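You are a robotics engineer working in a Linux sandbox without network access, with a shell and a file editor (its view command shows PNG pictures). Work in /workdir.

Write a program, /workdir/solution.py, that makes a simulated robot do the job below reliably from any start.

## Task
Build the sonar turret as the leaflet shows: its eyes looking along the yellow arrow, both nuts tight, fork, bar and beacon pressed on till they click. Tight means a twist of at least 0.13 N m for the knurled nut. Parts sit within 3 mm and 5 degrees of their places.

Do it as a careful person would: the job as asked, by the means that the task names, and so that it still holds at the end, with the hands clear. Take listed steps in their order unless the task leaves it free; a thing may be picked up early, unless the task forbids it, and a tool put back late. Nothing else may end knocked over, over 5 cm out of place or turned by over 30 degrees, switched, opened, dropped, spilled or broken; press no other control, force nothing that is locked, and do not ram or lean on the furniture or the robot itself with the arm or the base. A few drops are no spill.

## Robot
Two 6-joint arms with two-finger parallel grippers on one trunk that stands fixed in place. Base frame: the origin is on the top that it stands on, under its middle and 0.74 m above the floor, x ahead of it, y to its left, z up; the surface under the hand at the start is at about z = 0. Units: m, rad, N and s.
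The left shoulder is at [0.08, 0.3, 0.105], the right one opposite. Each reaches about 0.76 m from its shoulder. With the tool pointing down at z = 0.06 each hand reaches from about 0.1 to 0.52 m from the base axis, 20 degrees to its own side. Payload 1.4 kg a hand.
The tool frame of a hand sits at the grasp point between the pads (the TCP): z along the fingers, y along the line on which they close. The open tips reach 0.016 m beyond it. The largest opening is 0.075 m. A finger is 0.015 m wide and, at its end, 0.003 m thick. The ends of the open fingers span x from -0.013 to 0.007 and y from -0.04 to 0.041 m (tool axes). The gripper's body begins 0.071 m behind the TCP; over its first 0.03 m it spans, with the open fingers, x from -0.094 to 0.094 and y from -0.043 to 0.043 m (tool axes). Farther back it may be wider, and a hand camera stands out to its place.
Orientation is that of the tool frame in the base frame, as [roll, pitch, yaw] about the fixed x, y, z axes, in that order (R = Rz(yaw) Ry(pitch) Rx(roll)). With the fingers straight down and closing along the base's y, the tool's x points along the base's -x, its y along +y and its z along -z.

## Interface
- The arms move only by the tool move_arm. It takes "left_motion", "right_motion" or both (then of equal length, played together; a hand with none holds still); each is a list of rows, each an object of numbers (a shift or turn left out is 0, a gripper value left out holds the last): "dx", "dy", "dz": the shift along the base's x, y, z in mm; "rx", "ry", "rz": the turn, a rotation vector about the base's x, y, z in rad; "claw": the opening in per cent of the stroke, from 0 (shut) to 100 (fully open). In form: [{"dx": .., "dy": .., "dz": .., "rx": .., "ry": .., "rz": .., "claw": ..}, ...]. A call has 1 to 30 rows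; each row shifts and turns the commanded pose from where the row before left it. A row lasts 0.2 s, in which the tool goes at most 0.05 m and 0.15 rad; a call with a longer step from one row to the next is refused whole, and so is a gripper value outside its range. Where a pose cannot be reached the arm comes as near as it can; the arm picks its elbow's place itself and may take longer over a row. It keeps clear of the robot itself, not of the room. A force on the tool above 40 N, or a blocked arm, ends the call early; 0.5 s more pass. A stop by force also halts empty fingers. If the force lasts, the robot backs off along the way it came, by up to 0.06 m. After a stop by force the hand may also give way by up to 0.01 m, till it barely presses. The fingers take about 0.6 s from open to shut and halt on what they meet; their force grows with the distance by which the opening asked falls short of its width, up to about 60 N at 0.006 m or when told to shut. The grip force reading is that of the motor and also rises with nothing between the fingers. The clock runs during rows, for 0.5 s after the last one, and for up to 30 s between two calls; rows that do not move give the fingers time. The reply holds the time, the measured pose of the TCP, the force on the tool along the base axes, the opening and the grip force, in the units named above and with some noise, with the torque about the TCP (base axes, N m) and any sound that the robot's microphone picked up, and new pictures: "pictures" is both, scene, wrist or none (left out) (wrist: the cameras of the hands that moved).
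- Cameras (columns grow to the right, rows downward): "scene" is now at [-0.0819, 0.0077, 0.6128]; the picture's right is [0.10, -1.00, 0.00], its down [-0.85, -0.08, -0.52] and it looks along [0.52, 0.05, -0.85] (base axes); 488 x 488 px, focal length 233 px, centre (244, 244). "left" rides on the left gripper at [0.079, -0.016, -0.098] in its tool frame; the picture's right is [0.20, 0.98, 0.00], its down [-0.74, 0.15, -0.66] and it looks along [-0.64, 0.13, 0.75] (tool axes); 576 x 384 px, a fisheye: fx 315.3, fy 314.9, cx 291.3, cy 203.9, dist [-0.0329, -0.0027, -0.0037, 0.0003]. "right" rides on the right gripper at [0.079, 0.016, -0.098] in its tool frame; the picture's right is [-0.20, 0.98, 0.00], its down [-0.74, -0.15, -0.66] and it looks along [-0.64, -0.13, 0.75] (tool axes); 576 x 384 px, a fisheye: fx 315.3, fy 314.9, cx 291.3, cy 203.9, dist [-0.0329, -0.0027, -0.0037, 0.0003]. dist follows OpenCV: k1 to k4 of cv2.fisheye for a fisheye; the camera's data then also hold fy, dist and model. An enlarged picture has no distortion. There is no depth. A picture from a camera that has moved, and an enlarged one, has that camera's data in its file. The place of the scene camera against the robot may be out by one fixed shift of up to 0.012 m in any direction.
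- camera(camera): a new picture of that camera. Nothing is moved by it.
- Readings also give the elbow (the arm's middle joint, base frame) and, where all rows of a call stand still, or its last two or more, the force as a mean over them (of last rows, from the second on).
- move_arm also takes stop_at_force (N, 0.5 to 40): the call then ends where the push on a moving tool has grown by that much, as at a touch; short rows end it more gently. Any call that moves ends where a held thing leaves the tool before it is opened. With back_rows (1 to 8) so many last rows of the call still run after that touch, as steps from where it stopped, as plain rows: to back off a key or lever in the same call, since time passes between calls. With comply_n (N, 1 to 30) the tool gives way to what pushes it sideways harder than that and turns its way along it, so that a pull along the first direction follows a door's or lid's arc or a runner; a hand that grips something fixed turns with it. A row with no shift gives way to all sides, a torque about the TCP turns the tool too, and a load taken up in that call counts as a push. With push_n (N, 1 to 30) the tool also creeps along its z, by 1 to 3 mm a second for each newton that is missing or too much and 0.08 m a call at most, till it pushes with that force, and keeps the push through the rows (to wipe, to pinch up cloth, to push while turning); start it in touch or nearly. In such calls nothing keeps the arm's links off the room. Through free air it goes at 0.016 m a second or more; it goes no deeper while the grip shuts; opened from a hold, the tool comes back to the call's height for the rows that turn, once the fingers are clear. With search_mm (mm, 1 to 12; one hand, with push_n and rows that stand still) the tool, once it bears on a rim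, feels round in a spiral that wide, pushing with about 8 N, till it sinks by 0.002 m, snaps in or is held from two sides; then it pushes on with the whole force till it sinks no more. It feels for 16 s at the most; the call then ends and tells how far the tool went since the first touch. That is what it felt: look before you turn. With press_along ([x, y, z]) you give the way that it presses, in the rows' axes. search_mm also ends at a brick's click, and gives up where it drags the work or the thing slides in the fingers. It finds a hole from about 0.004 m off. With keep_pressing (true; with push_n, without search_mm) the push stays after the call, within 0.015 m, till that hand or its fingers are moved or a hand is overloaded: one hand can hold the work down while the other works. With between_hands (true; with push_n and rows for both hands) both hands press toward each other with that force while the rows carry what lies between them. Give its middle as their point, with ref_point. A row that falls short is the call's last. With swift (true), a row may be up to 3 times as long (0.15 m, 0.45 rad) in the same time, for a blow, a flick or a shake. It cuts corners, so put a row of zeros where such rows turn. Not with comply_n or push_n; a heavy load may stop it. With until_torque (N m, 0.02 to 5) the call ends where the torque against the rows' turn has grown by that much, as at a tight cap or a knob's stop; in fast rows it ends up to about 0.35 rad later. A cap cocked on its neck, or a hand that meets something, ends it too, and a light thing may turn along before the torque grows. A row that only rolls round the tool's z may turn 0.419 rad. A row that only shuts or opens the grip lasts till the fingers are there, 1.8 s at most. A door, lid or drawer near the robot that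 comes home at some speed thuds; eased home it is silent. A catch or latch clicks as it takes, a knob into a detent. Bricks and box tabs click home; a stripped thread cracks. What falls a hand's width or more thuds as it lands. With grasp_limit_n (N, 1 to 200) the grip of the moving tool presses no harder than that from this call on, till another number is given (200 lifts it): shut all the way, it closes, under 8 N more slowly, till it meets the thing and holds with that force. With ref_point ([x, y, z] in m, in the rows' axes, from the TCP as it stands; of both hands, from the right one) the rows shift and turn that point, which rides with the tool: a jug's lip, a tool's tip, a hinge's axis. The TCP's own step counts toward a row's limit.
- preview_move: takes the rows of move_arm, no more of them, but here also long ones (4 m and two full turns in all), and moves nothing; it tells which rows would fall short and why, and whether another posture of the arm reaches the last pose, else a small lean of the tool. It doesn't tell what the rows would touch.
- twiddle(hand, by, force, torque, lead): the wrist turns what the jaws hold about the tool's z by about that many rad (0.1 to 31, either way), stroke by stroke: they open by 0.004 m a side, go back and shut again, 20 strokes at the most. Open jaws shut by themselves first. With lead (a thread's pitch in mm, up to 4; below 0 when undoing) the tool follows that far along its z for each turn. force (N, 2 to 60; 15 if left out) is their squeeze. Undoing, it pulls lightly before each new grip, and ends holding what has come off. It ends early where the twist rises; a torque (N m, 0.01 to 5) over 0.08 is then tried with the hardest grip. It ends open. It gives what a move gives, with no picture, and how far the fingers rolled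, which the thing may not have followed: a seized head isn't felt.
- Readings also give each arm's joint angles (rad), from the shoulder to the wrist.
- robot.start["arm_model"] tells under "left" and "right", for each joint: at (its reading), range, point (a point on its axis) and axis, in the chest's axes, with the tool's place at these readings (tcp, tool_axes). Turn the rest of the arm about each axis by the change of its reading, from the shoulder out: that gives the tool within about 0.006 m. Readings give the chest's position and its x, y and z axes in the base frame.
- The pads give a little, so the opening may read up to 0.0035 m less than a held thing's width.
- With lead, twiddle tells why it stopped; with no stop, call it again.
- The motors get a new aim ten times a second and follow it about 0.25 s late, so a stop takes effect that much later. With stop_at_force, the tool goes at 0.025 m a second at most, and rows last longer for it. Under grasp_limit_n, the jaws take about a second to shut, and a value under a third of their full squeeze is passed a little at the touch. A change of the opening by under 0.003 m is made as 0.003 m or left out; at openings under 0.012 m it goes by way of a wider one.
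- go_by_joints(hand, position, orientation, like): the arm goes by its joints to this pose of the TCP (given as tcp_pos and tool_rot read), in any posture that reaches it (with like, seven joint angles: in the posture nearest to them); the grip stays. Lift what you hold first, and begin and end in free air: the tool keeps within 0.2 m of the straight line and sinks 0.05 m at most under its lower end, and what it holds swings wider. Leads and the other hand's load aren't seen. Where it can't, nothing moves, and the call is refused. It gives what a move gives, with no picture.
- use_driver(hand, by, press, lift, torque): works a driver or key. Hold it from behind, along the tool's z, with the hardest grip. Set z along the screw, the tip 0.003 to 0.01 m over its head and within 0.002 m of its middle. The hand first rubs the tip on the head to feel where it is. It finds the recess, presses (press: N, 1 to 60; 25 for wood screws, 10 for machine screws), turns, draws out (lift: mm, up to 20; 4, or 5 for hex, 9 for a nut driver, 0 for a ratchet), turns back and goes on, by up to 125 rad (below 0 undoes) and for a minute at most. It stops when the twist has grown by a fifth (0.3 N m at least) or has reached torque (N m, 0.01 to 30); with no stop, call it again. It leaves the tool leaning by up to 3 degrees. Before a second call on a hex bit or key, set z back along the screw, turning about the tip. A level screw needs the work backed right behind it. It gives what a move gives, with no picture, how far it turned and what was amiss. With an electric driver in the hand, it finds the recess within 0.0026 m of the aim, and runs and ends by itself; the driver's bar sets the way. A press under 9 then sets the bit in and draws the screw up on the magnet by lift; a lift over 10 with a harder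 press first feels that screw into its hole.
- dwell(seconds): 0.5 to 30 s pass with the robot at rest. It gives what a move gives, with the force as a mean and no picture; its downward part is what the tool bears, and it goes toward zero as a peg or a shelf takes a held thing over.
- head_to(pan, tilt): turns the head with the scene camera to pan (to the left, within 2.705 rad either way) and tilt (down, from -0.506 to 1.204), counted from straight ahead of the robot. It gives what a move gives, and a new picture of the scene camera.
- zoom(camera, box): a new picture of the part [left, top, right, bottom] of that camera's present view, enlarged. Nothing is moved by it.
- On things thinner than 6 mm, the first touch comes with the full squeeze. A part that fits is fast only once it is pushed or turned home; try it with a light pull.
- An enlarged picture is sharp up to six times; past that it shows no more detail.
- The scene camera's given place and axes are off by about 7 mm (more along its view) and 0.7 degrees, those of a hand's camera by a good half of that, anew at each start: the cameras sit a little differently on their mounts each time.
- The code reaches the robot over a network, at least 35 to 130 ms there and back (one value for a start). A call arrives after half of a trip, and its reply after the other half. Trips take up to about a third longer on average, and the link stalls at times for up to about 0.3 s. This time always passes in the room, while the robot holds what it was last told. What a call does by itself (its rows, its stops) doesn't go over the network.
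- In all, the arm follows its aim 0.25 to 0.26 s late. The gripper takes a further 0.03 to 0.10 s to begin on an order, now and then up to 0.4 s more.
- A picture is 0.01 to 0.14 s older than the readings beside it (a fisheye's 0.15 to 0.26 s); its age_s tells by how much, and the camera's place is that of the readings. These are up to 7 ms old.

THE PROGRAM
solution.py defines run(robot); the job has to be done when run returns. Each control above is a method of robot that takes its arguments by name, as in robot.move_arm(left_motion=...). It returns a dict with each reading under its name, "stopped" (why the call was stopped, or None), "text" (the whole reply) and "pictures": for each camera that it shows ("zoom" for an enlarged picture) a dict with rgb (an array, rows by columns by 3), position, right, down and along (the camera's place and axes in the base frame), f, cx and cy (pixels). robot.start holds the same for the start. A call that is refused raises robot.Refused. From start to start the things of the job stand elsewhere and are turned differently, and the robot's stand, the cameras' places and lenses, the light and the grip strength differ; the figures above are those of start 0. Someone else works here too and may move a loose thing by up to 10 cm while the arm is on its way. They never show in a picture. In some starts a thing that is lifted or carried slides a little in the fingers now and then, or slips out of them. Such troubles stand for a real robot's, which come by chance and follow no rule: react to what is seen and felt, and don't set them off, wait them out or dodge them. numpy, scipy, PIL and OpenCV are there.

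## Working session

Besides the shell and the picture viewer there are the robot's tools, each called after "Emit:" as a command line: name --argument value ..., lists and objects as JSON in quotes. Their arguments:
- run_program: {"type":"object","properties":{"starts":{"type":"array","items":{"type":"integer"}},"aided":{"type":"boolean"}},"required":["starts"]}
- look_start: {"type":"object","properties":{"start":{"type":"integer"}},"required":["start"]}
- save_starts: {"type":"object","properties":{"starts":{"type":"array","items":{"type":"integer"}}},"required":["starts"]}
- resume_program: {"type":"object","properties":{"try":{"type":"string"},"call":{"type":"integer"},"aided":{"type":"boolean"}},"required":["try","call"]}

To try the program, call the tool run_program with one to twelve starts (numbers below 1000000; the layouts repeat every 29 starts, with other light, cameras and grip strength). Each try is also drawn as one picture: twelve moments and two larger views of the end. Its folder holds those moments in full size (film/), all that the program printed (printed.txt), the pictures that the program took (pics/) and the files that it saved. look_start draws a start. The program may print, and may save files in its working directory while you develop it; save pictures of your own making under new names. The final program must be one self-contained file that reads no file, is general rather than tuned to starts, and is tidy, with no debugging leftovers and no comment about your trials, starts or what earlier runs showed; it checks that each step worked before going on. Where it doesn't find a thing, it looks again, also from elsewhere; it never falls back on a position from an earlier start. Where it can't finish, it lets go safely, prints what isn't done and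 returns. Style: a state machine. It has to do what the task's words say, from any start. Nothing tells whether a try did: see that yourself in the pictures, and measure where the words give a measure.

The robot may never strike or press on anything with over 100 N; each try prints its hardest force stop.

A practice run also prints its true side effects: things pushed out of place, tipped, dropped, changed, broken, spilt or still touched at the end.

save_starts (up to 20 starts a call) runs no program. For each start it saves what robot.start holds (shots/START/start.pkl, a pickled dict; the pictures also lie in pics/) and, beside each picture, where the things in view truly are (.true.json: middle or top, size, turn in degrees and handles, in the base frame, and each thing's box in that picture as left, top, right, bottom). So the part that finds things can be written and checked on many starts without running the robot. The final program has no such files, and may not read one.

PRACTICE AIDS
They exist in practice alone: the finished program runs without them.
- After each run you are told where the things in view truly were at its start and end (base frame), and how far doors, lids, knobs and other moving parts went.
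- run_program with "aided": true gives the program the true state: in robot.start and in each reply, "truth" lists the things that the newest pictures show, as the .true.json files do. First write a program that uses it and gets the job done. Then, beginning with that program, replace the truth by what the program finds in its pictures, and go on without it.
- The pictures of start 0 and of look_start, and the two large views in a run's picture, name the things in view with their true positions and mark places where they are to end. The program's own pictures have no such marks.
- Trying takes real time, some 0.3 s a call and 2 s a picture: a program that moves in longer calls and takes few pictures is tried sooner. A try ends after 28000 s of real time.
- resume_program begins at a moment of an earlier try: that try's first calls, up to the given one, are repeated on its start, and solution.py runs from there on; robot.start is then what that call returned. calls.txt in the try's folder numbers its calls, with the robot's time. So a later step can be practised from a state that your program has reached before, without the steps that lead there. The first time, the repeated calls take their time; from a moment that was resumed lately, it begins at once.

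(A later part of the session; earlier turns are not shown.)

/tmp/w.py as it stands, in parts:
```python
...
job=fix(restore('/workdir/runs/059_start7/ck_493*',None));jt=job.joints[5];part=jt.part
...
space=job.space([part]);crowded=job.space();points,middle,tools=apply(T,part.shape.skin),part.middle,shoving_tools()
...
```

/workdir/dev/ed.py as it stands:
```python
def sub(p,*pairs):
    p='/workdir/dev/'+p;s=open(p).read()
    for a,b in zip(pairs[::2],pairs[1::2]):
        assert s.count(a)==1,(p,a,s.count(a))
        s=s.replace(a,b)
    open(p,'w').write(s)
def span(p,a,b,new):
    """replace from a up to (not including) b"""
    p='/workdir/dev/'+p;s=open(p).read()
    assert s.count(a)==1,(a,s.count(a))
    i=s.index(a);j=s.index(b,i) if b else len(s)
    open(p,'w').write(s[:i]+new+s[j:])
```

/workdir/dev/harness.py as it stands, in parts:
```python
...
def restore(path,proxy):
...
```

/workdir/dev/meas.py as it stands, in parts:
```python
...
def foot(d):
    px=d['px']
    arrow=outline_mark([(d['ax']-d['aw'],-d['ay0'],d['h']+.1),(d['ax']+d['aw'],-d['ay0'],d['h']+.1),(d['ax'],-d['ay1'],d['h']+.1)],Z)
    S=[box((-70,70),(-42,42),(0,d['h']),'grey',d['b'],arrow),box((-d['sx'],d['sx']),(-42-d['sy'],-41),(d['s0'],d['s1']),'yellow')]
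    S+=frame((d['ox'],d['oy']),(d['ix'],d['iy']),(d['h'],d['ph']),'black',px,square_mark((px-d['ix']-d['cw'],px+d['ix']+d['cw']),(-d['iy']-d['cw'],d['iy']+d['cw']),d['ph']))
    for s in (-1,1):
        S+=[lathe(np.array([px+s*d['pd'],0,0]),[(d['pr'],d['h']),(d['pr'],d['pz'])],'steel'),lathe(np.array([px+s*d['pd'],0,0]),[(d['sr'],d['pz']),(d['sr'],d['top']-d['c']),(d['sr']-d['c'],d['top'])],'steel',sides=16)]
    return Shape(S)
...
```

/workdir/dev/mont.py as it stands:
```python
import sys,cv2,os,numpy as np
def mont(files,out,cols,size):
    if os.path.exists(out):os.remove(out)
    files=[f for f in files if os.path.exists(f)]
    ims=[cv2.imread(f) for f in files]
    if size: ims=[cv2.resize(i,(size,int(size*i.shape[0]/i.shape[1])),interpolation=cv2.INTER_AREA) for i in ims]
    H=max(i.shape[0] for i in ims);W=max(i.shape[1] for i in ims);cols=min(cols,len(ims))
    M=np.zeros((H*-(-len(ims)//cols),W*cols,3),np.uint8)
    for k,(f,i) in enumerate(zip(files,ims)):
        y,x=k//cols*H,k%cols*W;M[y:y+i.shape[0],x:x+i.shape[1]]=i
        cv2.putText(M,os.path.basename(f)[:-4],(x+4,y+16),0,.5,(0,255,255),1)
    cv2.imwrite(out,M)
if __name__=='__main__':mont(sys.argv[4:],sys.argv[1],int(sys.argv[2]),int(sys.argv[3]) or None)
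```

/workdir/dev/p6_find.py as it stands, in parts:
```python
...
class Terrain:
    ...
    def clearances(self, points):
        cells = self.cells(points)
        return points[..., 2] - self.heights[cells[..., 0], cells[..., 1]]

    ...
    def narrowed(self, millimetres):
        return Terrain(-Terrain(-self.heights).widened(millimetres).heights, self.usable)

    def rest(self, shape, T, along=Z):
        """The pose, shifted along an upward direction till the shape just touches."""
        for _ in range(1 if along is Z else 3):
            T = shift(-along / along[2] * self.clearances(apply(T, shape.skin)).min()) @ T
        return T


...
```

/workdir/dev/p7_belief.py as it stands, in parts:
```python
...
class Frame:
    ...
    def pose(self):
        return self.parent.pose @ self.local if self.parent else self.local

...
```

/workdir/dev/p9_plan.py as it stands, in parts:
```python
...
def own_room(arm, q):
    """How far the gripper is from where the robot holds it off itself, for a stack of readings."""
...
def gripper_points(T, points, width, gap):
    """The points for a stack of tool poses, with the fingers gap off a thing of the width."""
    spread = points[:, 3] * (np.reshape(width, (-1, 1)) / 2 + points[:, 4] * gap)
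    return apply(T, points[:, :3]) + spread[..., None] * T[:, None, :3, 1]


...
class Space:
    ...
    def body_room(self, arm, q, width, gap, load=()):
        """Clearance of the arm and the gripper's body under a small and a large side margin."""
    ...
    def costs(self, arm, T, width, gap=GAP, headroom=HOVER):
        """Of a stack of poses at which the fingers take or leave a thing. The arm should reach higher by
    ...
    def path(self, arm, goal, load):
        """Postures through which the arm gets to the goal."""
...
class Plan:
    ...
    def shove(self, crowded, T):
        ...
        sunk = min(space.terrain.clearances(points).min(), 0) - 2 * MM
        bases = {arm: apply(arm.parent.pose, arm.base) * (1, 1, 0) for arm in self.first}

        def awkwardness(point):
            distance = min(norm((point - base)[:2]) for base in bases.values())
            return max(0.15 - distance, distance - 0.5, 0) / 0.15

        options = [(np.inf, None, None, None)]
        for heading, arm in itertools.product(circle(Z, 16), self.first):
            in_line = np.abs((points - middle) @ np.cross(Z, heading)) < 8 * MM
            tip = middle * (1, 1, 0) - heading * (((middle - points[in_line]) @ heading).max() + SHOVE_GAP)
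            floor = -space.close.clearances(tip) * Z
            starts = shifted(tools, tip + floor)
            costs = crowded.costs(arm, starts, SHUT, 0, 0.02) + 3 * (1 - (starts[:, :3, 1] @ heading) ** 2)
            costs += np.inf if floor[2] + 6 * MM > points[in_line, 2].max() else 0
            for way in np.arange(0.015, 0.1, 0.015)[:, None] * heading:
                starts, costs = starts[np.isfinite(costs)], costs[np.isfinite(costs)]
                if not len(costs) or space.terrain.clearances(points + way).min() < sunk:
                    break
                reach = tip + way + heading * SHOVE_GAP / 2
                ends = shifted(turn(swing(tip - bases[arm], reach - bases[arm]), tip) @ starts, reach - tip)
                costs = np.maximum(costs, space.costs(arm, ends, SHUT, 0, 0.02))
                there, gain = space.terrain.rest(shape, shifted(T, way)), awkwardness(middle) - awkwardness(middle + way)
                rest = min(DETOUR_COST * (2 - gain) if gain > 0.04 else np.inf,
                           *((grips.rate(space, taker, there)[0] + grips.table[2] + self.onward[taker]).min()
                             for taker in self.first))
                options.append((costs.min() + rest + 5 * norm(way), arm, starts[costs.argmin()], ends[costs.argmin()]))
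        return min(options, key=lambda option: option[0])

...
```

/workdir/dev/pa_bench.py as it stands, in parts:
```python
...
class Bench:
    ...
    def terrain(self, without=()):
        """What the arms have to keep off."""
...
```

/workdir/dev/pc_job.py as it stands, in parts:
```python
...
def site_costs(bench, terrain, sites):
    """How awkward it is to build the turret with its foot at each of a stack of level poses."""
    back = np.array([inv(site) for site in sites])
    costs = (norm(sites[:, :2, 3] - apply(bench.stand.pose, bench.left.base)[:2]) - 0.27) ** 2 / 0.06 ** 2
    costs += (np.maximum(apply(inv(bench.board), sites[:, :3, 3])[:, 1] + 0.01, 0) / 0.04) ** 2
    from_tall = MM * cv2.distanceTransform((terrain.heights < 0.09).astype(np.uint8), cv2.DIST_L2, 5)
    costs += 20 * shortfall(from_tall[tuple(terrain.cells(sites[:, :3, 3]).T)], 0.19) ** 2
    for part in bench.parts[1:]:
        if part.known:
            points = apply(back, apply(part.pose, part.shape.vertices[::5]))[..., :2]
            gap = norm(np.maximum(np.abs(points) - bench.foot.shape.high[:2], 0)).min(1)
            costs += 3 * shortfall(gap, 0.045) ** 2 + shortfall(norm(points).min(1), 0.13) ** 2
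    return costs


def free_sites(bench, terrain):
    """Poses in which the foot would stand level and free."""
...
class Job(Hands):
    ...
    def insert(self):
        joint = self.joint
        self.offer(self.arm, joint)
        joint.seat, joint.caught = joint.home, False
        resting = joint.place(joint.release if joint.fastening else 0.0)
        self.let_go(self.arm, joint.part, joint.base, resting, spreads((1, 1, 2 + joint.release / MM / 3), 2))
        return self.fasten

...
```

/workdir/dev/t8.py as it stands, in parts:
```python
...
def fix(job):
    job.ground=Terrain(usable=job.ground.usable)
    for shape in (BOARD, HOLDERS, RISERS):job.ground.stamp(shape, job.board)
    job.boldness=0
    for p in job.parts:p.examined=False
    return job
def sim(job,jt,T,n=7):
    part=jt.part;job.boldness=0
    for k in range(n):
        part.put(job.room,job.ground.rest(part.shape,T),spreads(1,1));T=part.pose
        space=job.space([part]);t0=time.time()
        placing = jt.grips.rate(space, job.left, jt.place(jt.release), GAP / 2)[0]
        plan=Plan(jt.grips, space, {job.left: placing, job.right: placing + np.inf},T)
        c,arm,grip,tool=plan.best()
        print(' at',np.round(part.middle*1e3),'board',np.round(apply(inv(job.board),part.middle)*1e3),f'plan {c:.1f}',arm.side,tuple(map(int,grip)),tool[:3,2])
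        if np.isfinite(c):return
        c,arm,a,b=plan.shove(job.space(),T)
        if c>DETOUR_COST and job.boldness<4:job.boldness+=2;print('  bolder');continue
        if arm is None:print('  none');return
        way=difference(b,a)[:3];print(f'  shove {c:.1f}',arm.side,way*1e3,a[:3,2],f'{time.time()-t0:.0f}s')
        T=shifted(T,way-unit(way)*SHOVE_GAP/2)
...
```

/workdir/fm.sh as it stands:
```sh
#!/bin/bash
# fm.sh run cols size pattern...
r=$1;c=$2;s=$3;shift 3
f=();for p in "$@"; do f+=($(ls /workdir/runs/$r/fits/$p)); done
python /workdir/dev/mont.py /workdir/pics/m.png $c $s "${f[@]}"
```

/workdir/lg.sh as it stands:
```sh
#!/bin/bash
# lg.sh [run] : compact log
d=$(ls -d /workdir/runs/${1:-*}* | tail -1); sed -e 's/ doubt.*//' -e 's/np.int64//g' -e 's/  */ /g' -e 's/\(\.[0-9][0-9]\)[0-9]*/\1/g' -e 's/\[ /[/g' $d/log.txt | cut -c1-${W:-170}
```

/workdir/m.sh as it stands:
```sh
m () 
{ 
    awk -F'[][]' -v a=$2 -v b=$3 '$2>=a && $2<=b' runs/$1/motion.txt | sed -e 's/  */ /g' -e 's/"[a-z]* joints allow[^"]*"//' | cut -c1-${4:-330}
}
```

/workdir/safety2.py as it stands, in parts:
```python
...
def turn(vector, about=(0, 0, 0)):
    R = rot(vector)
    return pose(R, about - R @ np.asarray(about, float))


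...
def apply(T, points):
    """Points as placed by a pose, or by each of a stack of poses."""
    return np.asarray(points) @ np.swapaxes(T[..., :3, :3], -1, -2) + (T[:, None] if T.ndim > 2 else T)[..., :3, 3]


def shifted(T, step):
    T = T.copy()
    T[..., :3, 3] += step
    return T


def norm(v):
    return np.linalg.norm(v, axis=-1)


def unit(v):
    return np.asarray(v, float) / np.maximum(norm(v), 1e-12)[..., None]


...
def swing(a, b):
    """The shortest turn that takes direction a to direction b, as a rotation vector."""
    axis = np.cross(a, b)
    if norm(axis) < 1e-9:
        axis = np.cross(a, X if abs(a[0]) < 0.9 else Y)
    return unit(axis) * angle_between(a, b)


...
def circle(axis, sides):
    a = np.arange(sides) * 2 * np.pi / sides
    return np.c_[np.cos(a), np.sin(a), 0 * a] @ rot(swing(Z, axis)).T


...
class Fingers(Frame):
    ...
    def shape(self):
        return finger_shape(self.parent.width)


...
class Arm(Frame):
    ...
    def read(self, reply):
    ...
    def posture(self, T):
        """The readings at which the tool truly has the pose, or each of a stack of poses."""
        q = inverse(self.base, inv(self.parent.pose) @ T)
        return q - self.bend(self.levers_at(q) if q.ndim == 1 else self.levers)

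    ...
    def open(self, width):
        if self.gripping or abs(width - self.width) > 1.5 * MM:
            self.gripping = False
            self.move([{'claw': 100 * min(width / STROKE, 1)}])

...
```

```bash
cd /workdir; cat > /tmp/w2.py <<'E'
exec(open('/tmp/w.py').read().split('for heading')[0])
sunk=min(space.terrain.clearances(points).min(), 0) - 2 * MM
for heading in circle(Z,16)[11:13]:
  for arm in job.arms:
    base=apply(arm.parent.pose, arm.base) * (1, 1, 0)
    in_line = np.abs((points - middle) @ np.cross(Z, heading)) < 8 * MM
    tip = middle * (1, 1, 0) - heading * (((middle - points[in_line]) @ heading).max() + SHOVE_GAP)
    starts=shifted(tools,tip);c=crowded.costs(arm,starts,SHUT,0,.02);starts=starts[np.isfinite(c)]
    print(heading,arm.side,len(starts))
    for way in np.arange(0.015, 0.1, 0.015)[:, None] * heading:
        reach = tip + way + heading * SHOVE_GAP / 2
        P = shifted(turn(swing(tip - base, reach - base), tip) @ starts, reach - tip);q=arm.posture(P)
        print('  ',f'{(space.terrain.clearances(points + way).min()-sunk)*1e3:.0f}',space.costs(arm,P,SHUT,0,.02),'own',own_room(arm,q)*1e3,'room',space.body_room(arm,q,SHUT,0)[0]*1e3,'tips',space.tight.clearances(gripper_points(P,TIPS,SHUT,0)).min(1)*1e3)
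E
OMP_NUM_THREADS=1 python /tmp/w2.py
```

```text
[0.05 0.3  0.1 ] [280. 240.  -0.] up[0. 0. 1.] yaw -90
[0.12 0.26 0.01]
[-0.38 -0.92  0.  ] left 5
   2 [inf inf inf inf inf] own [11.66 14.39  1.52 11.8  10.39] room [-20.15 -28.34   1.52 -14.04  -8.18] tips [1.5 1.5 1.5 1.5 1.5]
   -6 [ inf  inf 5.69 4.46 5.14] own [13.85 16.67  3.58 14.01 12.61] room [-31.23 -51.54   3.58  14.01   6.17] tips [1.5 1.5 1.5 1.5 1.5]
   -6 [2.93  inf  inf 5.54  inf] own [16.69 16.98  8.08  5.21  7.93] room [ 15.65 -38.55 -20.15   5.21 -16.01] tips [1.5 1.5 1.5 1.5 1.5]
   -6 [3.12 3.49  inf  inf  inf] own [10.75 11.61 11.66 -0.99  1.27] room [ 10.75   8.34 -30.98  -0.99 -38.11] tips [1.5 1.5 1.5 1.5 1.5]
   -6 [6.05  inf 5.71  inf  inf] own [ 4.72  6.04  6.57 -2.08 -5.03] room [ 4.72  6.04  6.57 -2.08 -7.38] tips [ 1.5  -3.57  1.5   1.5   0.08]
   2 [inf inf inf inf inf] own [ 1.48  2.19  2.15 -0.94 -7.15] room [ 1.48  2.19  2.15 -0.94 -7.15] tips [-3.71 -2.12 -2.73 -3.26 -0.82]
[-0.38 -0.92  0.  ] right 2
   2 [inf inf] own [17.26  6.28] room [-10.49  -2.18] tips [1.5 1.5]
   -6 [inf inf] own [17.88  7.96] room [ -5.72 -44.83] tips [1.5 1.5]
   -6 [inf inf] own [14.72  8.7 ] room [ -8.07 -44.83] tips [1.5 1.5]
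   -6 [4.48  inf] own [9.04 2.98] room [  9.04 -41.38] tips [1.5 1.5]
   -6 [6.7 inf] own [ 3.37 -2.74] room [ 3.37 -2.74] tips [1.5 1.5]
   2 [inf inf] own [-1.9  -8.12] room [-1.9  -8.12] tips [-0.82 -0.1 ]
[-0. -1.  0.] left 5
   2 [inf inf inf inf inf] own [ 9.93 12.58 10.   12.29  8.59] room [-20.15 -28.28 -14.04 -15.65  -8.18] tips [1.5 1.5 1.5 1.5 1.5]
   2 [ inf  inf 3.93  inf  inf] own [17.29 20.23 17.45 19.89 16.09] room [-31.23 -51.26  14.39 -22.88  -8.2 ] tips [1.5 1.5 1.5 1.5 1.5]
   2 [ inf  inf 3.43  inf  inf] own [26.17 26.25 15.98 27.99 17.83] room [-14.33 -46.34  15.98 -46.56 -16.26] tips [1.5 1.5 1.5 1.5 1.5]
   2 [2.42  inf 3.47  inf  inf] own [26.02 26.48 15.61 28.51 17.12] room [ 18.47 -32.49  15.61 -46.56 -40.59] tips [1.5 1.5 1.5 1.5 1.5]
   2 [1.73  inf 3.    inf  inf] own [25.84 26.57 18.8  28.81 16.93] room [ 18.47 -18.31  18.8  -22.44 -20.38] tips [1.5 1.5 1.5 1.5 1.5]
   2 [1.74 2.26 2.84 4.18 4.26] own [27.96 28.22 24.82 30.14 19.92] room [18.47  8.47 24.26 10.13  4.71] tips [1.5 1.5 1.5 1.5 1.5]
[-0. -1.  0.] right 1
   2 [inf] own [15.42] room [-5.72] tips [1.5]
   2 [inf] own [21.77] room [-14.04] tips [1.5]
   2 [inf] own [24.37] room [-14.04] tips [1.5]
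   2 [inf] own [24.42] room [-8.07] tips [1.5]
   2 [2.74] own [24.47] room [16.14] tips [1.5]
   2 [2.04] own [25.54] room [16.14] tips [1.5]
```

```bash
cd /workdir/dev; cat > /tmp/e.py <<'E'
from ed import *
sub('pc_job.py',
'''    """How awkward it is to build the turret with its foot at each of a stack of level poses."""
    back = np.array([inv(site) for site in sites])
    costs = (norm(sites[:, :2, 3] - apply(bench.stand.pose, bench.left.base)[:2]) - 0.27) ** 2 / 0.06 ** 2
''','''    """How awkward it is to build the turret with its foot at each of a stack of level poses.
    To get at a part that lies by the arm's base, the hand needs the room beyond it."""
    back, base = np.array([inv(site) for site in sites]), apply(bench.stand.pose, bench.left.base)
    costs = (norm((sites[:, :3, 3] - base)[:, :2]) - 0.27) ** 2 / 0.06 ** 2
''',
"""            points = apply(back, apply(part.pose, part.shape.vertices[::5]))[..., :2]
""","""            points, outward = apply(part.pose, part.shape.vertices[::5]), (part.middle - base) * (1, 1, 0)
            points = np.vstack([points, points + unit(outward) * 0.1 * (norm(outward) < 0.11)])
            points = apply(back, points)[..., :2]
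""")
E
PYTHONPATH=. python /tmp/e.py; cd ..; cat > /tmp/w3.py <<'E'
import sys;sys.path.insert(0,'/workdir/dev')
from t8 import *
job=fix(restore('/workdir/runs/059_start7/ck_034*',None))
t=job.space([job.foot]).terrain
s=free_sites(job,t);c=site_costs(job,t,s)
print('stay',site_costs(job,t,job.foot.pose[None]),pp(job.foot.pose))
for i in np.argsort(c)[:14]:print(f'{c[i]:.2f}',pp(s[i]))
for p in job.parts:print(p.name,p.known and p.middle)
E
OMP_NUM_THREADS=1 python /tmp/w3.py; W=150 ./lg.sh 059_start7 | grep -v 'see \|twist' | sed -n '10,45p'
```

```text
stay [4.61] [321. 282.  14.] up[ 0.01 -0.01  1.  ] yaw 10
2.58 [279. 286.  14.] up[0. 0. 1.] yaw 165
2.60 [291. 286.  14.] up[0. 0. 1.] yaw 0
2.60 [279. 286.  14.] up[0. 0. 1.] yaw 0
2.65 [279. 296.  14.] up[0. 0. 1.] yaw 165
2.67 [266. 277.  14.] up[0. 0. 1.] yaw 135
2.72 [291. 286.  14.] up[0. 0. 1.] yaw 165
2.77 [267. 287.  14.] up[0. 0. 1.] yaw 150
2.90 [267. 296.  14.] up[0. 0. 1.] yaw 165
2.96 [267. 287.  14.] up[0. 0. 1.] yaw 165
3.02 [279. 296.  14.] up[0. 0. 1.] yaw 0
3.03 [266. 277.  14.] up[0. 0. 1.] yaw 150
3.07 [278. 276.  14.] up[0. 0. 1.] yaw 0
3.10 [290. 275.  14.] up[0. 0. 1.] yaw 0
3.16 [303. 285.  14.] up[0. 0. 1.] yaw 0
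foot [0.32 0.28 0.04]
servo [0.25 0.52 0.01]
plate [0.29 0.4  0.03]
nut [0.33 0.2  0.02]
nut False
fork [0.12 0.19 0.01]
sensor [0.12 0.26 0.01]
bar [0.39 0.4  0.02]
beacon [0.1  0.05 0.01]
[11] find beacon [111. 34. 11.] up[0.2 0.97 -0.11] yaw -157
[11] find nut NOT FOUND
[11] == measure the servo t=9 cpu=4
[34] checkpoint servo
[34] == search the servo t=38 cpu=7
[42] find servo [257. 496. 21.] up[-0.01 -1. -0.01] yaw 34
[42] find plate [286. 400. 24.] up[0. 0.05 1. ] yaw 90
[42] find nut [331. 197. 11.] up[0.09 0.05 0.99] yaw -2
[42] find nut NOT FOUND
[42] find fork [94. 196. 11.] up[0.01 1. 0.02] yaw 76
[42] find sensor [125. 271. 13.] up[0.04 1. 0.02] yaw -13
[42] find bar [387. 402. 11.] up[0.01 -0.01 1. ] yaw 89
[42] find beacon [111. 34. 11.] up[0.2 0.97 -0.11] yaw -157
[42] find nut NOT FOUND
[44] find nut NOT FOUND
[44] find nut NOT FOUND
[46] find nut NOT FOUND
[46] find nut NOT FOUND
[48] find nut NOT FOUND
[48] find nut NOT FOUND
[50] find nut NOT FOUND
[50] find nut NOT FOUND
[52] find nut [117. 403. 0.] up[-0.04 0.03 1. ] yaw 1
[52] == settle the servo t=55 cpu=11
[55] identify foot True [321. 282. 14.] up[0.01 -0. 1. ] yaw 10
[61] shut 26.8/27.2
[63] set_down foot [277. 266. 14.] up[0. 0. 1.] yaw 15 toolz [-0.02 -0. -1. ]
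[71] identify foot True [279. 267. 14.] up[0.02 -0.01 1. ] yaw 15
[71] == settle the servo t=78 cpu=14
[71] == fetch the servo t=78 cpu=14
[71] plan 8.76 left (14, 13) toolz [-0.08 0.1 -0.99] stops 108
[74] identify servo True [263. 507. 14.] up[0.01 -1. -0. ] yaw 34
[80] shut 39.2/40.0
[81] == deliver the servo t=93 cpu=17
[82] set_down servo [212. 26. 21.] up[-0. -1. 0.] yaw 60 toolz [-0.12 0.06 -0.99]
[90] identify servo True [212. 26. 22.] up[-0.02 -1. -0. ] yaw 60
```

```bash
cd /workdir/dev; cat > /tmp/e.py <<'E'
from ed import *
sub('p9_plan.py',
"for heading, arm in itertools.product(circle(Z, 16), self.first):","for heading, arm, swivel in itertools.product(circle(Z, 16), self.first, (0, 1)):",
"                ends = shifted(turn(swing(tip - bases[arm], reach - bases[arm]), tip) @ starts, reach - tip)\n",
"                ends = shifted(turn(swivel * swing(tip - bases[arm], reach - bases[arm]), tip) @ starts, reach - tip)\n")
sub('t8.py',"job.ground.rest(part.shape,T)","job.ground.narrowed(4).rest(part.shape,T)")
E
PYTHONPATH=. python /tmp/e.py; cd ..; OMP_NUM_THREADS=1 python dev/t8.py c | grep -v bolder | uniq
```

```text
[-0.01 -0.   -0.  ]
(0, 0)
 at [125. 250.   8.] board [ -10. -155.    8.] plan inf left (0, 0) [ 0.21  0.98 -0.06]
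  shove 72.0 right [-13.2  -31.87   0.  ] [-0.33  0.58 -0.74] 3s
 at [114. 222.   8.] board [  18. -167.    8.] plan inf left (0, 0) [ 0.21  0.98 -0.06]
  shove 10.4 right [ -0.  -49.5   0. ] [ 0.    0.5  -0.87] 3s
 at [114. 177.   8.] board [  63. -167.    8.] plan 5.3 left (0, 39) [ 0.07  0.32 -0.95]
(-4, 0)
 at [121. 250.   8.] board [ -10. -159.    8.] plan inf left (0, 0) [ 0.21  0.98 -0.06]
  shove 76.0 left [-13.2  -31.87   0.  ] [-0.25  0.43 -0.87] 3s
 at [110. 222.   8.] board [  18. -171.    8.] plan inf left (0, 0) [ 0.21  0.98 -0.06]
  shove 12.0 right [ -0.  -64.5   0. ] [ 0.    0.5  -0.87] 3s
 at [110. 162.   8.] board [  78. -171.    8.] plan 5.3 left (0, 38) [ 0.04  0.2  -0.98]
(-8, 3)
 at [117. 253.   8.] board [ -13. -163.    8.] plan inf left (0, 0) [ 0.21  0.98 -0.06]
  shove 75.0 left [  0.  -19.5   0. ] [-0.5   0.   -0.87] 3s
 at [117. 238.   8.] board [   2. -163.    8.] plan inf left (0, 0) [ 0.21  0.98 -0.06]
  shove 77.0 right [ -7.46 -18.02   0.  ] [ 0.    0.67 -0.74] 3s
 at [111. 224.   8.] board [  16. -169.    8.] plan inf left (0, 0) [ 0.21  0.98 -0.06]
  shove 11.7 left [ -0.  -49.5   0. ] [ 0.    0.5  -0.87] 3s
 at [111. 179.   8.] board [  61. -169.    8.] plan 5.4 left (0, 40) [ 0.09  0.44 -0.89]
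(2, 6)
 at [127. 256.   8.] board [ -16. -153.    8.] plan inf left (0, 0) [ 0.21  0.98 -0.06]
  shove 15.6 right [  0.  -79.5   0. ] [-0.33  0.58 -0.74] 3s
 at [127. 181.   8.] board [  59. -153.    8.] plan 8.3 left (4, 39) [ 0.07  0.32 -0.95]
(-4, -10)
 at [121. 240.   8.] board [  -0. -159.    8.] plan inf left (0, 0) [ 0.21  0.98 -0.06]
  shove 72.2 right [-13.2  -31.87   0.  ] [-0.33  0.58 -0.74] 3s
 at [110. 212.   8.] board [  28. -171.    8.] plan inf left (0, 0) [ 0.21  0.98 -0.06]
  shove 10.0 left [ -0.  -64.5   0. ] [ 0.    0.26 -0.97] 4s
 at [110. 152.   8.] board [  88. -171.    8.] plan 5.3 left (0, 38) [ 0.04  0.2  -0.98]
(-6, 10)
 at [119. 260.   8.] board [ -20. -161.    8.] plan inf left (0, 0) [ 0.21  0.98 -0.06]
  shove 74.9 left [  0.  -19.5   0. ] [-0.5   0.   -0.87] 2s
 at [119. 245.   8.] board [  -5. -161.    8.] plan inf left (0, 0) [ 0.21  0.98 -0.06]
  none
```

Emit:
run_program --starts '[7,51,28,57]'

```text
start 7: the program ran to its end; ended at 1067 s after 756 calls; force stops 0; side effects: none; picture: runs/060_start7/film.png
truly, at the start (base frame, m): turret foot middle [0.327, 0.287, 0.041], turned 10.0 degrees; blue pan servo middle [0.257, 0.528, 0.01], turned 34.0 degrees; clamp plate middle [0.292, 0.405, 0.025], turned -90.0 degrees; sonar sensor middle [0.129, 0.264, 0.008], turned -12.0 degrees; knurled nut middle [0.337, 0.202, 0.017], turned 20.0 degrees; sensor fork middle [0.125, 0.196, 0.01], turned 74.0 degrees; top bar middle [0.393, 0.406, 0.019], turned -91.0 degrees; red beacon middle [0.111, 0.054, 0.009], turned 21.0 degrees; leaflet middle [0.518, 0.245, 0.133], turned -90.0 degrees; turret parts board middle [0.287, 0.245, 0.013], turned -90.0 degrees
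truly, at the end (base frame, m): turret foot middle [0.286, 0.293, 0.041], turned 0.0 degrees; blue pan servo middle [0.277, 0.293, 0.049], turned 0.0 degrees; clamp plate middle [0.276, 0.294, 0.057], turned 180.0 degrees; sonar sensor middle [0.129, 0.264, 0.008], turned -12.0 degrees; knurled nut middle [0.316, 0.293, 0.065], turned -25.0 degrees; sensor fork middle [0.287, 0.293, 0.09], turned -15.0 degrees; top bar middle [0.393, 0.406, 0.019], turned -92.0 degrees; red beacon middle [0.111, 0.054, 0.009], turned 21.0 degrees
settle: the left arm was stopped: stopped in row 4 (left hand): the held thing left the tool; the commanded pose is now the measured one
the first nut withstood 0.32 N m
the second nut withstood 0.29 N m
fasten: the left arm was stopped: stopped in row 3 (left hand): the held thing left the tool; the commanded pose is now the measured one
fasten: the fork did not stay on its seat
the fork cannot be brought into a fit grip
Not done: the fork, the sensor, the bar, the beacon.

start 51: the program ran to its end; ended at 924 s after 529 calls; force stops 0; side effects: none; picture: runs/060_start51/film.png
truly, at the start (base frame, m): turret foot middle [0.309, 0.108, 0.041], turned -135.0 degrees; blue pan servo middle [0.233, 0.194, 0.023], turned 117.0 degrees; clamp plate middle [0.458, 0.186, 0.025], turned -135.0 degrees; sonar sensor middle [0.31, 0.21, 0.022], turned 6.0 degrees; knurled nut middle [0.351, -0.04, 0.017], turned 128.0 degrees; sensor fork middle [0.147, 0.024, 0.018], turned -64.0 degrees; top bar middle [0.143, 0.117, 0.008], turned 91.0 degrees; red beacon middle [0.145, -0.055, 0.02], turned -104.0 degrees; turret parts board middle [0.341, 0.077, 0.013], turned -135.0 degrees; leaflet middle [0.504, -0.087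, 0.133], turned -135.0 degrees; teal club t-shirt middle [0.695, 0.439, 0.043], its own corners (two of the hem, then the upper outer ends) [[0.779, 0.532, 0.009], [0.692, 0.413, 0.002], [0.69, 0.582, 0.003], [0.797, 0.453, 0.001]], the middle of its top edge [0.583, 0.367, 0.011], 13% lying open
truly, at the end (base frame, m): turret foot middle [0.327, 0.357, 0.03], turned -151.0 degrees; blue pan servo middle [0.336, 0.362, 0.038], turned -151.0 degrees; clamp plate middle [0.336, 0.362, 0.046], turned -151.0 degrees; sonar sensor middle [0.31, 0.21, 0.022], turned 6.0 degrees; knurled nut middle [0.301, 0.343, 0.054], turned -142.0 degrees; sensor fork middle [0.147, 0.024, 0.018], turned -64.0 degrees; top bar middle [0.143, 0.117, 0.008], turned 91.0 degrees; red beacon middle [0.145, -0.055, 0.02], turned -102.0 degrees
the first nut withstood 0.32 N m
dislodge: there is no way to take the second nut
dislodge: there is no way to take the second nut
dislodge: there is no way to take the second nut
dislodge: there is no way to take the second nut
dislodge: there is no way to take the second nut
dislodge: there is no way to take the second nut
dislodge: there is no way to take the second nut
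dislodge: there is no way to take the second nut
search: the nut is nowhere to be seen
Not done: the second nut, the fork, the sensor, the bar, the beacon.

start 28: the program ran to its end; ended at 1016 s after 619 calls; force stops 0; side effects: none; picture: runs/060_start28/film.png
truly, at the start (base frame, m): turret foot middle [0.288, 0.174, 0.039], turned -128.0 degrees; blue pan servo middle [0.638, 0.151, 0.01], turned 150.0 degrees; clamp plate middle [0.458, 0.162, 0.025], turned -135.0 degrees; sonar sensor middle [0.241, -0.119, 0.022], turned 154.0 degrees; knurled nut middle [0.429, 0.069, 0.017], turned -179.0 degrees; knurled nut middle [0.41, 0.264, 0.017], turned 7.0 degrees; sensor fork middle [0.258, -0.037, 0.023], turned -132.0 degrees; top bar middle [0.146, 0.127, 0.008], turned 136.0 degrees; red beacon middle [0.129, 0.05, 0.009], turned -121.0 degrees; turret parts board middle [0.342, 0.052, 0.013], turned -135.0 degrees; leaflet middle [0.507, -0.111, 0.133], turned -135.0 degrees; teal club t-shirt middle [0.695, 0.439, 0.043], its own corners (two of the hem, then the upper outer ends) [[0.779, 0.532, 0.009], [0.692, 0.413, 0.002], [0.69, 0.582, 0.003], [0.797, 0.453, 0.001]], the middle of its top edge [0.583, 0.367, 0.011], 13% lying open
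truly, at the end (base frame, m): turret foot middle [0.32, 0.37, 0.03], turned -136.0 degrees; blue pan servo middle [0.327, 0.376, 0.038], turned -136.0 degrees; clamp plate middle [0.327, 0.376, 0.046], turned -136.0 degrees; sonar sensor middle [0.317, 0.373, 0.082], turned -136.0 degrees; knurled nut middle [0.356, 0.404, 0.054], turned 174.0 degrees; knurled nut middle [0.298, 0.349, 0.054], turned -22.0 degrees; sensor fork middle [0.32, 0.369, 0.078], turned 44.0 degrees; top bar middle [0.32, 0.369, 0.105], turned -136.0 degrees; red beacon middle [0.32, 0.369, 0.122], turned -153.0 degrees
the first nut withstood 0.34 N m
the second nut withstood 0.34 N m
The turret is built.

start 57: the program ran to its end; ended at 1086 s after 649 calls; force stops 0; side effects: none; picture: runs/060_start57/film.png
truly, at the start (base frame, m): turret foot middle [0.288, 0.174, 0.039], turned -128.0 degrees; blue pan servo middle [0.638, 0.151, 0.01], turned 150.0 degrees; clamp plate middle [0.458, 0.162, 0.025], turned -135.0 degrees; sonar sensor middle [0.241, -0.119, 0.022], turned 154.0 degrees; knurled nut middle [0.429, 0.069, 0.017], turned -179.0 degrees; knurled nut middle [0.41, 0.264, 0.017], turned 7.0 degrees; sensor fork middle [0.258, -0.037, 0.023], turned -132.0 degrees; top bar middle [0.146, 0.127, 0.008], turned 136.0 degrees; red beacon middle [0.129, 0.05, 0.009], turned -121.0 degrees; turret parts board middle [0.342, 0.052, 0.013], turned -135.0 degrees; leaflet middle [0.507, -0.111, 0.133], turned -135.0 degrees; teal club t-shirt middle [0.695, 0.439, 0.043], its own corners (two of the hem, then the upper outer ends) [[0.779, 0.532, 0.009], [0.692, 0.413, 0.002], [0.69, 0.582, 0.003], [0.797, 0.453, 0.001]], the middle of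 its top edge [0.583, 0.367, 0.011], 13% lying open
truly, at the end (base frame, m): turret foot middle [0.32, 0.352, 0.03], turned -136.0 degrees; blue pan servo middle [0.327, 0.359, 0.038], turned -136.0 degrees; clamp plate middle [0.326, 0.359, 0.046], turned -136.0 degrees; sonar sensor middle [0.316, 0.355, 0.082], turned -135.0 degrees; knurled nut middle [0.298, 0.331, 0.054], turned -93.0 degrees; knurled nut middle [0.356, 0.387, 0.054], turned -31.0 degrees; sensor fork middle [0.319, 0.352, 0.078], turned 45.0 degrees; top bar middle [0.319, 0.352, 0.105], turned -135.0 degrees; red beacon middle [0.319, 0.352, 0.122], turned -153.0 degrees
the first nut withstood 0.30 N m
the second nut withstood 0.32 N m
The turret is built.
```

```bash
cd /workdir; W=190 ./lg.sh 060_start7 | grep -v 'twist' | sed -n '/== insert the fork/,$p' | head -75
```

```text
[490] == insert the fork t=805 cpu=54
[490] offer toolz [0.01 -0.7 -0.72] q [0.59 0.21 0.41 1.47 -0.6 -0.83]
[492] see foot 0.81 e [0.44 0.13 0.31 0.08 -0.14 -0.09]
[492] see servo 0.54 e [-0.05 0.06 -0.03 0.02 0.12 0.12]
[492] see fork 0.77 e [0.03 0.05 0.13 0.11 -0.17 0.04]
[492] inspect True [-0.19 1.1 14.71 0.01 0.14 -0.21]
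[494] wiggle [0.32 0.2 1.08 -0.28 0.15 -0.35]
[495] see foot 0.81 e [-0.41 0.11 -0.48 0.14 0.17 -0.05]
[495] see servo 0.48 e [0.19 -0.08 -0.12 0. 0.09 0.05]
[495] see fork 0.59 e [-0.01 -1. 1.09 -0.17 0.2 0.12]
[495] inspect True [0.57 -0.97 2.49 -0.47 0.24 -0.19]
[498] == fasten the fork t=818 cpu=55
[499] see foot 0.80 e [-0.38 -1.11 1.09 -0.17 -0.07 -0.18]
[499] see servo 0.49 e [0.27 0.04 -0.22 -0.02 0.02 0.02]
[499] see fork 0.79 e [0.44 -1.6 0.92 1.09 0.13 -1.3 ]
[499] inspect True [0.38 -0.94 2.4 0.87 0.11 -1.27]
[501] move_arm {} stopped in row 3 (left hand): the held thing left the tool; the commanded pose is now the measured one []
[501] PRINT fasten: the left arm was stopped: stopped in row 3 (left hand): the held thing left the tool; the commanded pose is now the measured one
[501] == recover the fork t=822 cpu=55
[502] == fasten the fork t=823 cpu=55
[503] see foot 0.82 e [-0.4 -0.09 -0.36 0.34 -0.06 0.11]
[503] see servo 0.70 e [0.1 0.21 0.02 -0.19 0.06 0.04]
[503] see fork 0.29 e [-0.13 0.08 0.08 -0.6 -0.08 -0.17]
[503] inspect False [0.4 -0.92 2.41 0.84 0.12 -1.29]
[505] see foot 0.96 e [0.02 0.14 -0.23 0.06 0.19 0.01]
[505] see servo 0.64 e [0.15 -0.03 0. 0.08 0.12 -0.24]
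[505] see fork 0.28 e [-1.78 -3.02 -0.58 0.47 -0.22 -0.3 ]
[505] inspect False [0.38 -0.91 2.4 0.83 0.09 -1.28]
[505] PRINT fasten: the fork did not stay on its seat
[505] == recover the fork t=829 cpu=56
[507] == search the fork t=832 cpu=56
[516] find fork [322. 291. 25.] up[-0.74 -0.01 0.68] yaw 33
[516] find sensor [124. 271. 13.] up[0.04 1. 0.02] yaw -13
[516] find bar [387. 402. 11.] up[0. -0.01 1. ] yaw 89
[516] find beacon [111. 34. 11.] up[0.2 0.97 -0.11] yaw -157
[516] == fetch the fork t=835 cpu=59
[516] plan inf left (0, 0) toolz [-0.61 -0.41 -0.68] stops 36
[516] == dislodge the fork t=835 cpu=60
[518] see fork 0.07 e [-1.42 -6. -0.7 10.64 -2.74 1.59]
[519] find fork [333. 278. 26.] up[-0.75 -0.02 0.67] yaw -6
[520] see fork 0.35 e [6.17 0.34 -4.72 0.64 -2.33 -0.49]
[520] identify fork False [333. 278. 26.] up[-0.75 -0.02 0.67] yaw -6
[520] == search the fork t=842 cpu=62
[529] find fork [325. 293. 24.] up[-0.7 -0.01 0.72] yaw 33
[529] find sensor [124. 271. 13.] up[0.04 1. 0.02] yaw -13
[529] find bar [387. 402. 11.] up[0. -0.01 1. ] yaw 89
[529] find beacon [111. 34. 11.] up[0.2 0.97 -0.11] yaw -157
[529] == fetch the fork t=847 cpu=64
[529] plan inf left (0, 0) toolz [-0.58 -0.39 -0.72] stops 36
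[529] == dislodge the fork t=847 cpu=65
[531] see fork 0.11 e [5.33 -3.49 7.74 6.51 2.14 1.81]
[532] find fork [333. 278. 24.] up[-0.72 0.01 0.7 ] yaw -4
[533] see fork 0.48 e [3.63 0.68 -1. 1.02 -5.1 -0.34]
[533] identify fork False [333. 278. 24.] up[-0.72 0.01 0.7 ] yaw -4
[533] == search the fork t=854 cpu=67
[542] find fork [327. 294. 23.] up[-0.67 -0.02 0.74] yaw 32
[542] find sensor [124. 271. 13.] up[0.04 1. 0.02] yaw -13
[542] find bar [387. 402. 11.] up[0. -0.01 1. ] yaw 89
[542] find beacon [111. 34. 11.] up[0.2 0.97 -0.11] yaw -157
[542] == fetch the fork t=860 cpu=70
[542] plan 5.01 left (11, 43) toolz [-0.05 -0.06 -1. ] stops 36
[545] see fork 0.04 e [-2.36 1.31 -0.48 0.07 -1.55 0.47]
[546] find fork NOT FOUND
[546] find fork NOT FOUND
[546] identify fork False [327. 294. 23.] up[-0.67 -0.02 0.74] yaw 32
[546] == search the fork t=868 cpu=71
[555] find fork [323. 294. 24.] up[-0.71 0.04 0.71] yaw 38
[555] find sensor [124. 271. 13.] up[0.04 1. 0.02] yaw -13
[555] find bar [387. 402. 11.] up[0. -0.01 1. ] yaw 89
[555] find beacon [111. 34. 11.] up[0.2 0.97 -0.11] yaw -157
[555] == fetch the fork t=872 cpu=74
[555] plan inf left (0, 0) toolz [-0.59 -0.39 -0.71] stops 36
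[555] == dislodge the fork t=872 cpu=75
[557] see fork 0.10 e [9.47 -6.7 7.29 3.24 -2.35 0.15]
[558] find fork [336. 282. 25.] up[-0.72 -0.03 0.69] yaw -17
```

```bash
cd /workdir; W=150 ./lg.sh 060_start51 | grep 'find nut' | head -5;  W=170 ./lg.sh 060_start51 | grep -v 'twist\|find [^n]' | sed -n '/fetch the second nut/,$p' | head -60; ls runs/060_start51/ck*
```

```text
[10] find nut [371. -34. 11.] up[0.07 -0.01 1. ] yaw -0
[10] find nut NOT FOUND
[10] find nut NOT FOUND
[40] find nut [371. -34. 11.] up[0.07 -0.01 1. ] yaw -0
[40] find nut NOT FOUND
[259] == fetch the second nut t=428 cpu=26
[259] plan 9.22 left (12, 17) toolz [0.31 -0.68 -0.66] stops 39
[262] see nut 0.42 e [10.59 18.57 14.91 -4.36 -6.89 0.87]
[263] find nut [698. 103. 12.] up[-0.01 -0.01 -1. ] yaw 180
[264] see nut 0.83 e [1.8 -2.09 -0.73 -0.69 -0.45 -0.05]
[264] identify nut True [699. 102. 12.] up[-0.02 -0.02 -1. ] yaw 180
[264] == fetch the second nut t=438 cpu=32
[264] plan inf left (0, 0) toolz [-0.02 0.02 1. ] stops 39
[264] == dislodge the second nut t=438 cpu=36
[264] == fetch the second nut t=438 cpu=37
[264] plan inf left (0, 0) toolz [-0.02 0.02 1. ] stops 39
[264] == dislodge the second nut t=438 cpu=42
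[264] == fetch the second nut t=438 cpu=42
[264] plan inf left (0, 0) toolz [-0.02 0.02 1. ] stops 39
[264] == dislodge the second nut t=438 cpu=47
[264] PRINT dislodge: there is no way to take the second nut
[264] == recover the second nut t=438 cpu=48
[266] == search the second nut t=458 cpu=48
[275] find nut NOT FOUND
[275] find nut NOT FOUND
[277] find nut [698. 102. 13.] up[0.02 0.08 -1. ] yaw -179
[277] == fetch the second nut t=471 cpu=51
[277] plan inf left (0, 0) toolz [0.02 -0.08 1. ] stops 39
[277] == dislodge the second nut t=471 cpu=56
[279] see nut 0.81 e [-1.09 -0.04 0.54 -4.46 -1.37 -7.11]
[279] identify nut True [697. 103. 12.] up[-0. 0.01 -1. ] yaw -179
[279] == fetch the second nut t=477 cpu=56
[279] plan inf left (0, 0) toolz [-0. -0.01 1. ] stops 39
[279] == dislodge the second nut t=477 cpu=61
[279] PRINT dislodge: there is no way to take the second nut
[279] == recover the second nut t=477 cpu=62
[281] == search the second nut t=485 cpu=62
[289] find nut NOT FOUND
[289] find nut NOT FOUND
[291] find nut [694. 103. 0.] up[-0.03 0.02 1. ] yaw -1
[291] == fetch the second nut t=497 cpu=64
[291] plan inf left (0, 0) toolz [-0.03 0.02 -1. ] stops 39
[291] == dislodge the second nut t=497 cpu=69
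[293] see nut 0.81 e [1.42 0.25 1.57 179. 0.84 -3.08]
[293] identify nut True [696. 103. 12.] up[-0. -0.01 -1. ] yaw 1
[293] == fetch the second nut t=503 cpu=70
[293] plan inf left (0, 0) toolz [0. -0.01 1. ] stops 39
[293] == dislodge the second nut t=503 cpu=74
[293] PRINT dislodge: there is no way to take the second nut
[293] == recover the second nut t=503 cpu=75
[295] == search the second nut t=511 cpu=75
[303] find nut NOT FOUND
[303] find nut NOT FOUND
[305] find nut [693. 104. 0.] up[-0.03 -0. 1. ] yaw -1
[305] == fetch the second nut t=522 cpu=78
[305] plan inf left (0, 0) toolz [-0.03 -0. -1. ] stops 39
[305] == dislodge the second nut t=522 cpu=83
[307] see nut 0.80 e [4.43 -0.59 2.32 179.29 -11.02 -1.96]
[307] identify nut True [698. 103. 13.] up[0.01 0.01 -1. ] yaw -6
[307] == fetch the second nut t=530 cpu=83
[307] plan inf left (0, 0) toolz [-0.01 0.01 1. ] stops 39
[307] == dislodge the second nut t=530 cpu=88
[307] PRINT dislodge: there is no way to take the second nut
[307] == recover the second nut t=530 cpu=89
[309] == search the second nut t=539 cpu=89
runs/060_start51/ck_033_servo.pkl
runs/060_start51/ck_084_plate.pkl
runs/060_start51/ck_109_nut.pkl
runs/060_start51/ck_259_nut.pkl
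```

```bash
cd /workdir; . ./m.sh; m 060_start7 493 503 230; W=150 ./lg.sh 060_start51 | grep 'find nut' | sed -n '6,8p';  m 060_start51 259 263 200; m 060_start51 41 46 200; ./fm.sh 060_start7 3 420 '495*fork*jpg' '499*fork*jpg' '503*fork*jpg' '505*fork*jpg' '520*fork*jpg' '533*fork*jpg'
```

```text
[493] l n2 t807.4 q [ 0.58 0.24 0.42 1.44 -0.61 -0.84] off [ 0.4 0.2 -0.1 0.3 0.2 0.3] w57.1 F [-0.3, 0.7, -0.7] []
[494] l n29 t813.9 q [ 0.58 0.26 0.44 1.41 -0.61 -0.83] off [ 0.5 -2.9 4.4 -1.8 0.4 0.3] w57.1 F [1.0, 0.7, 1.3] []
[496] l n4 t815.6 q [ 0.58 0.27 0.44 1.41 -0.61 -0.82] off [-0.3 -0.6 0.2 -0.3 -0. 0. ] w57.1 F [0.8, -0.8, 0.5] []
[497] l n1 t816.6 q [ 0.58 0.26 0.44 1.41 -0.61 -0.82] off [-0.4 -0.6 0.3 -0.3 0.1 0.1] w65.0 F [-0.4, 0.3, -0.4] []
[498] l n4 t818.1 q [ 0.58 0.23 0.38 1.51 -0.61 -0.83] off [ 0.4 -0.5 -1.5 -0.1 0.2 -0.1] w65.0 F [0.0, 1.0, -1.0] []
[500] l n1 t820.1 q [ 0.58 0.23 0.38 1.51 -0.61 -0.83] off [-0.1 0.2 1. 0.1 -0.1 0.1] w56.9 F [-1.1, -0.5, 0.0] []
[501] l n13 t822.4 q [ 0.58 0.04 0.38 1.5 -0.61 -0.83] off [0. 0. 0. 0. 0. 0.] w9.5 F [0.0, 1.0, -0.3] [, 'stopped in row 3 (left hand): the held thing left the tool; the commanded pose is now the measured one']
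[502] l n2 t823.4 q [ 0.58 0.04 0.38 1.5 -0.61 -0.83] off [0. 0. 0. 0. 0. 0.] w9.5 F [-0.4, 0.9, 0.2] []
[40] find nut NOT FOUND
[42] find nut [638. 139. 13.] up[0.11 0.02 -0.99] yaw 179
[263] find nut [698. 103. 12.] up[-0.01 -0.01 -1. ] yaw 180
[260] l n1 t434.8 q [0.09 0.06 0.34 1.18 0.02 0.45] off [-0.1 -0.1 1.2 0.2 -0.2 0.1] w31.8 F [0.6, 0.5, 0.3] []
[261] l n14 t438.4 q [-0.14 0.98 -0.78 0.83 -0.67 0.74] off [1.6 0.7 1.1 0.3 0. 0.1] w31.8 F [-0.2, 0.4, -0.5] []
[41] l n13 t50.9 q [-0.74 -0.5 0.64 1.16 0.24 -0.68] off [ 0.1 -1.7 2.7 -0.1 0.2 0.2] w60.0 F [1.1, 0.5, 0.7] []
[43] l n1 t52.6 q [-0.74 -0.51 0.65 1.16 0.24 -0.67] off [-0.6 0.9 -1.4 0. 0. 0. ] w39.0 F [0.0, -0.9, -0.2] []
[44] l n10 t55.4 q [-0.53 0.21 0.19 1.16 0.02 -1.28] off [ 1.3 1.2 0.8 0.3 -0.3 -0.1] w39.0 F [-0.1, -0.3, 0.5] []
[46] l n3 t57.1 q [-0.53 0.23 0.27 1.06 0.02 -1.28] off [-0. 0.1 0.1 -0.1 -0.1 -0.2] w39.0 F [-0.3, 0.7, 0.3] []
```

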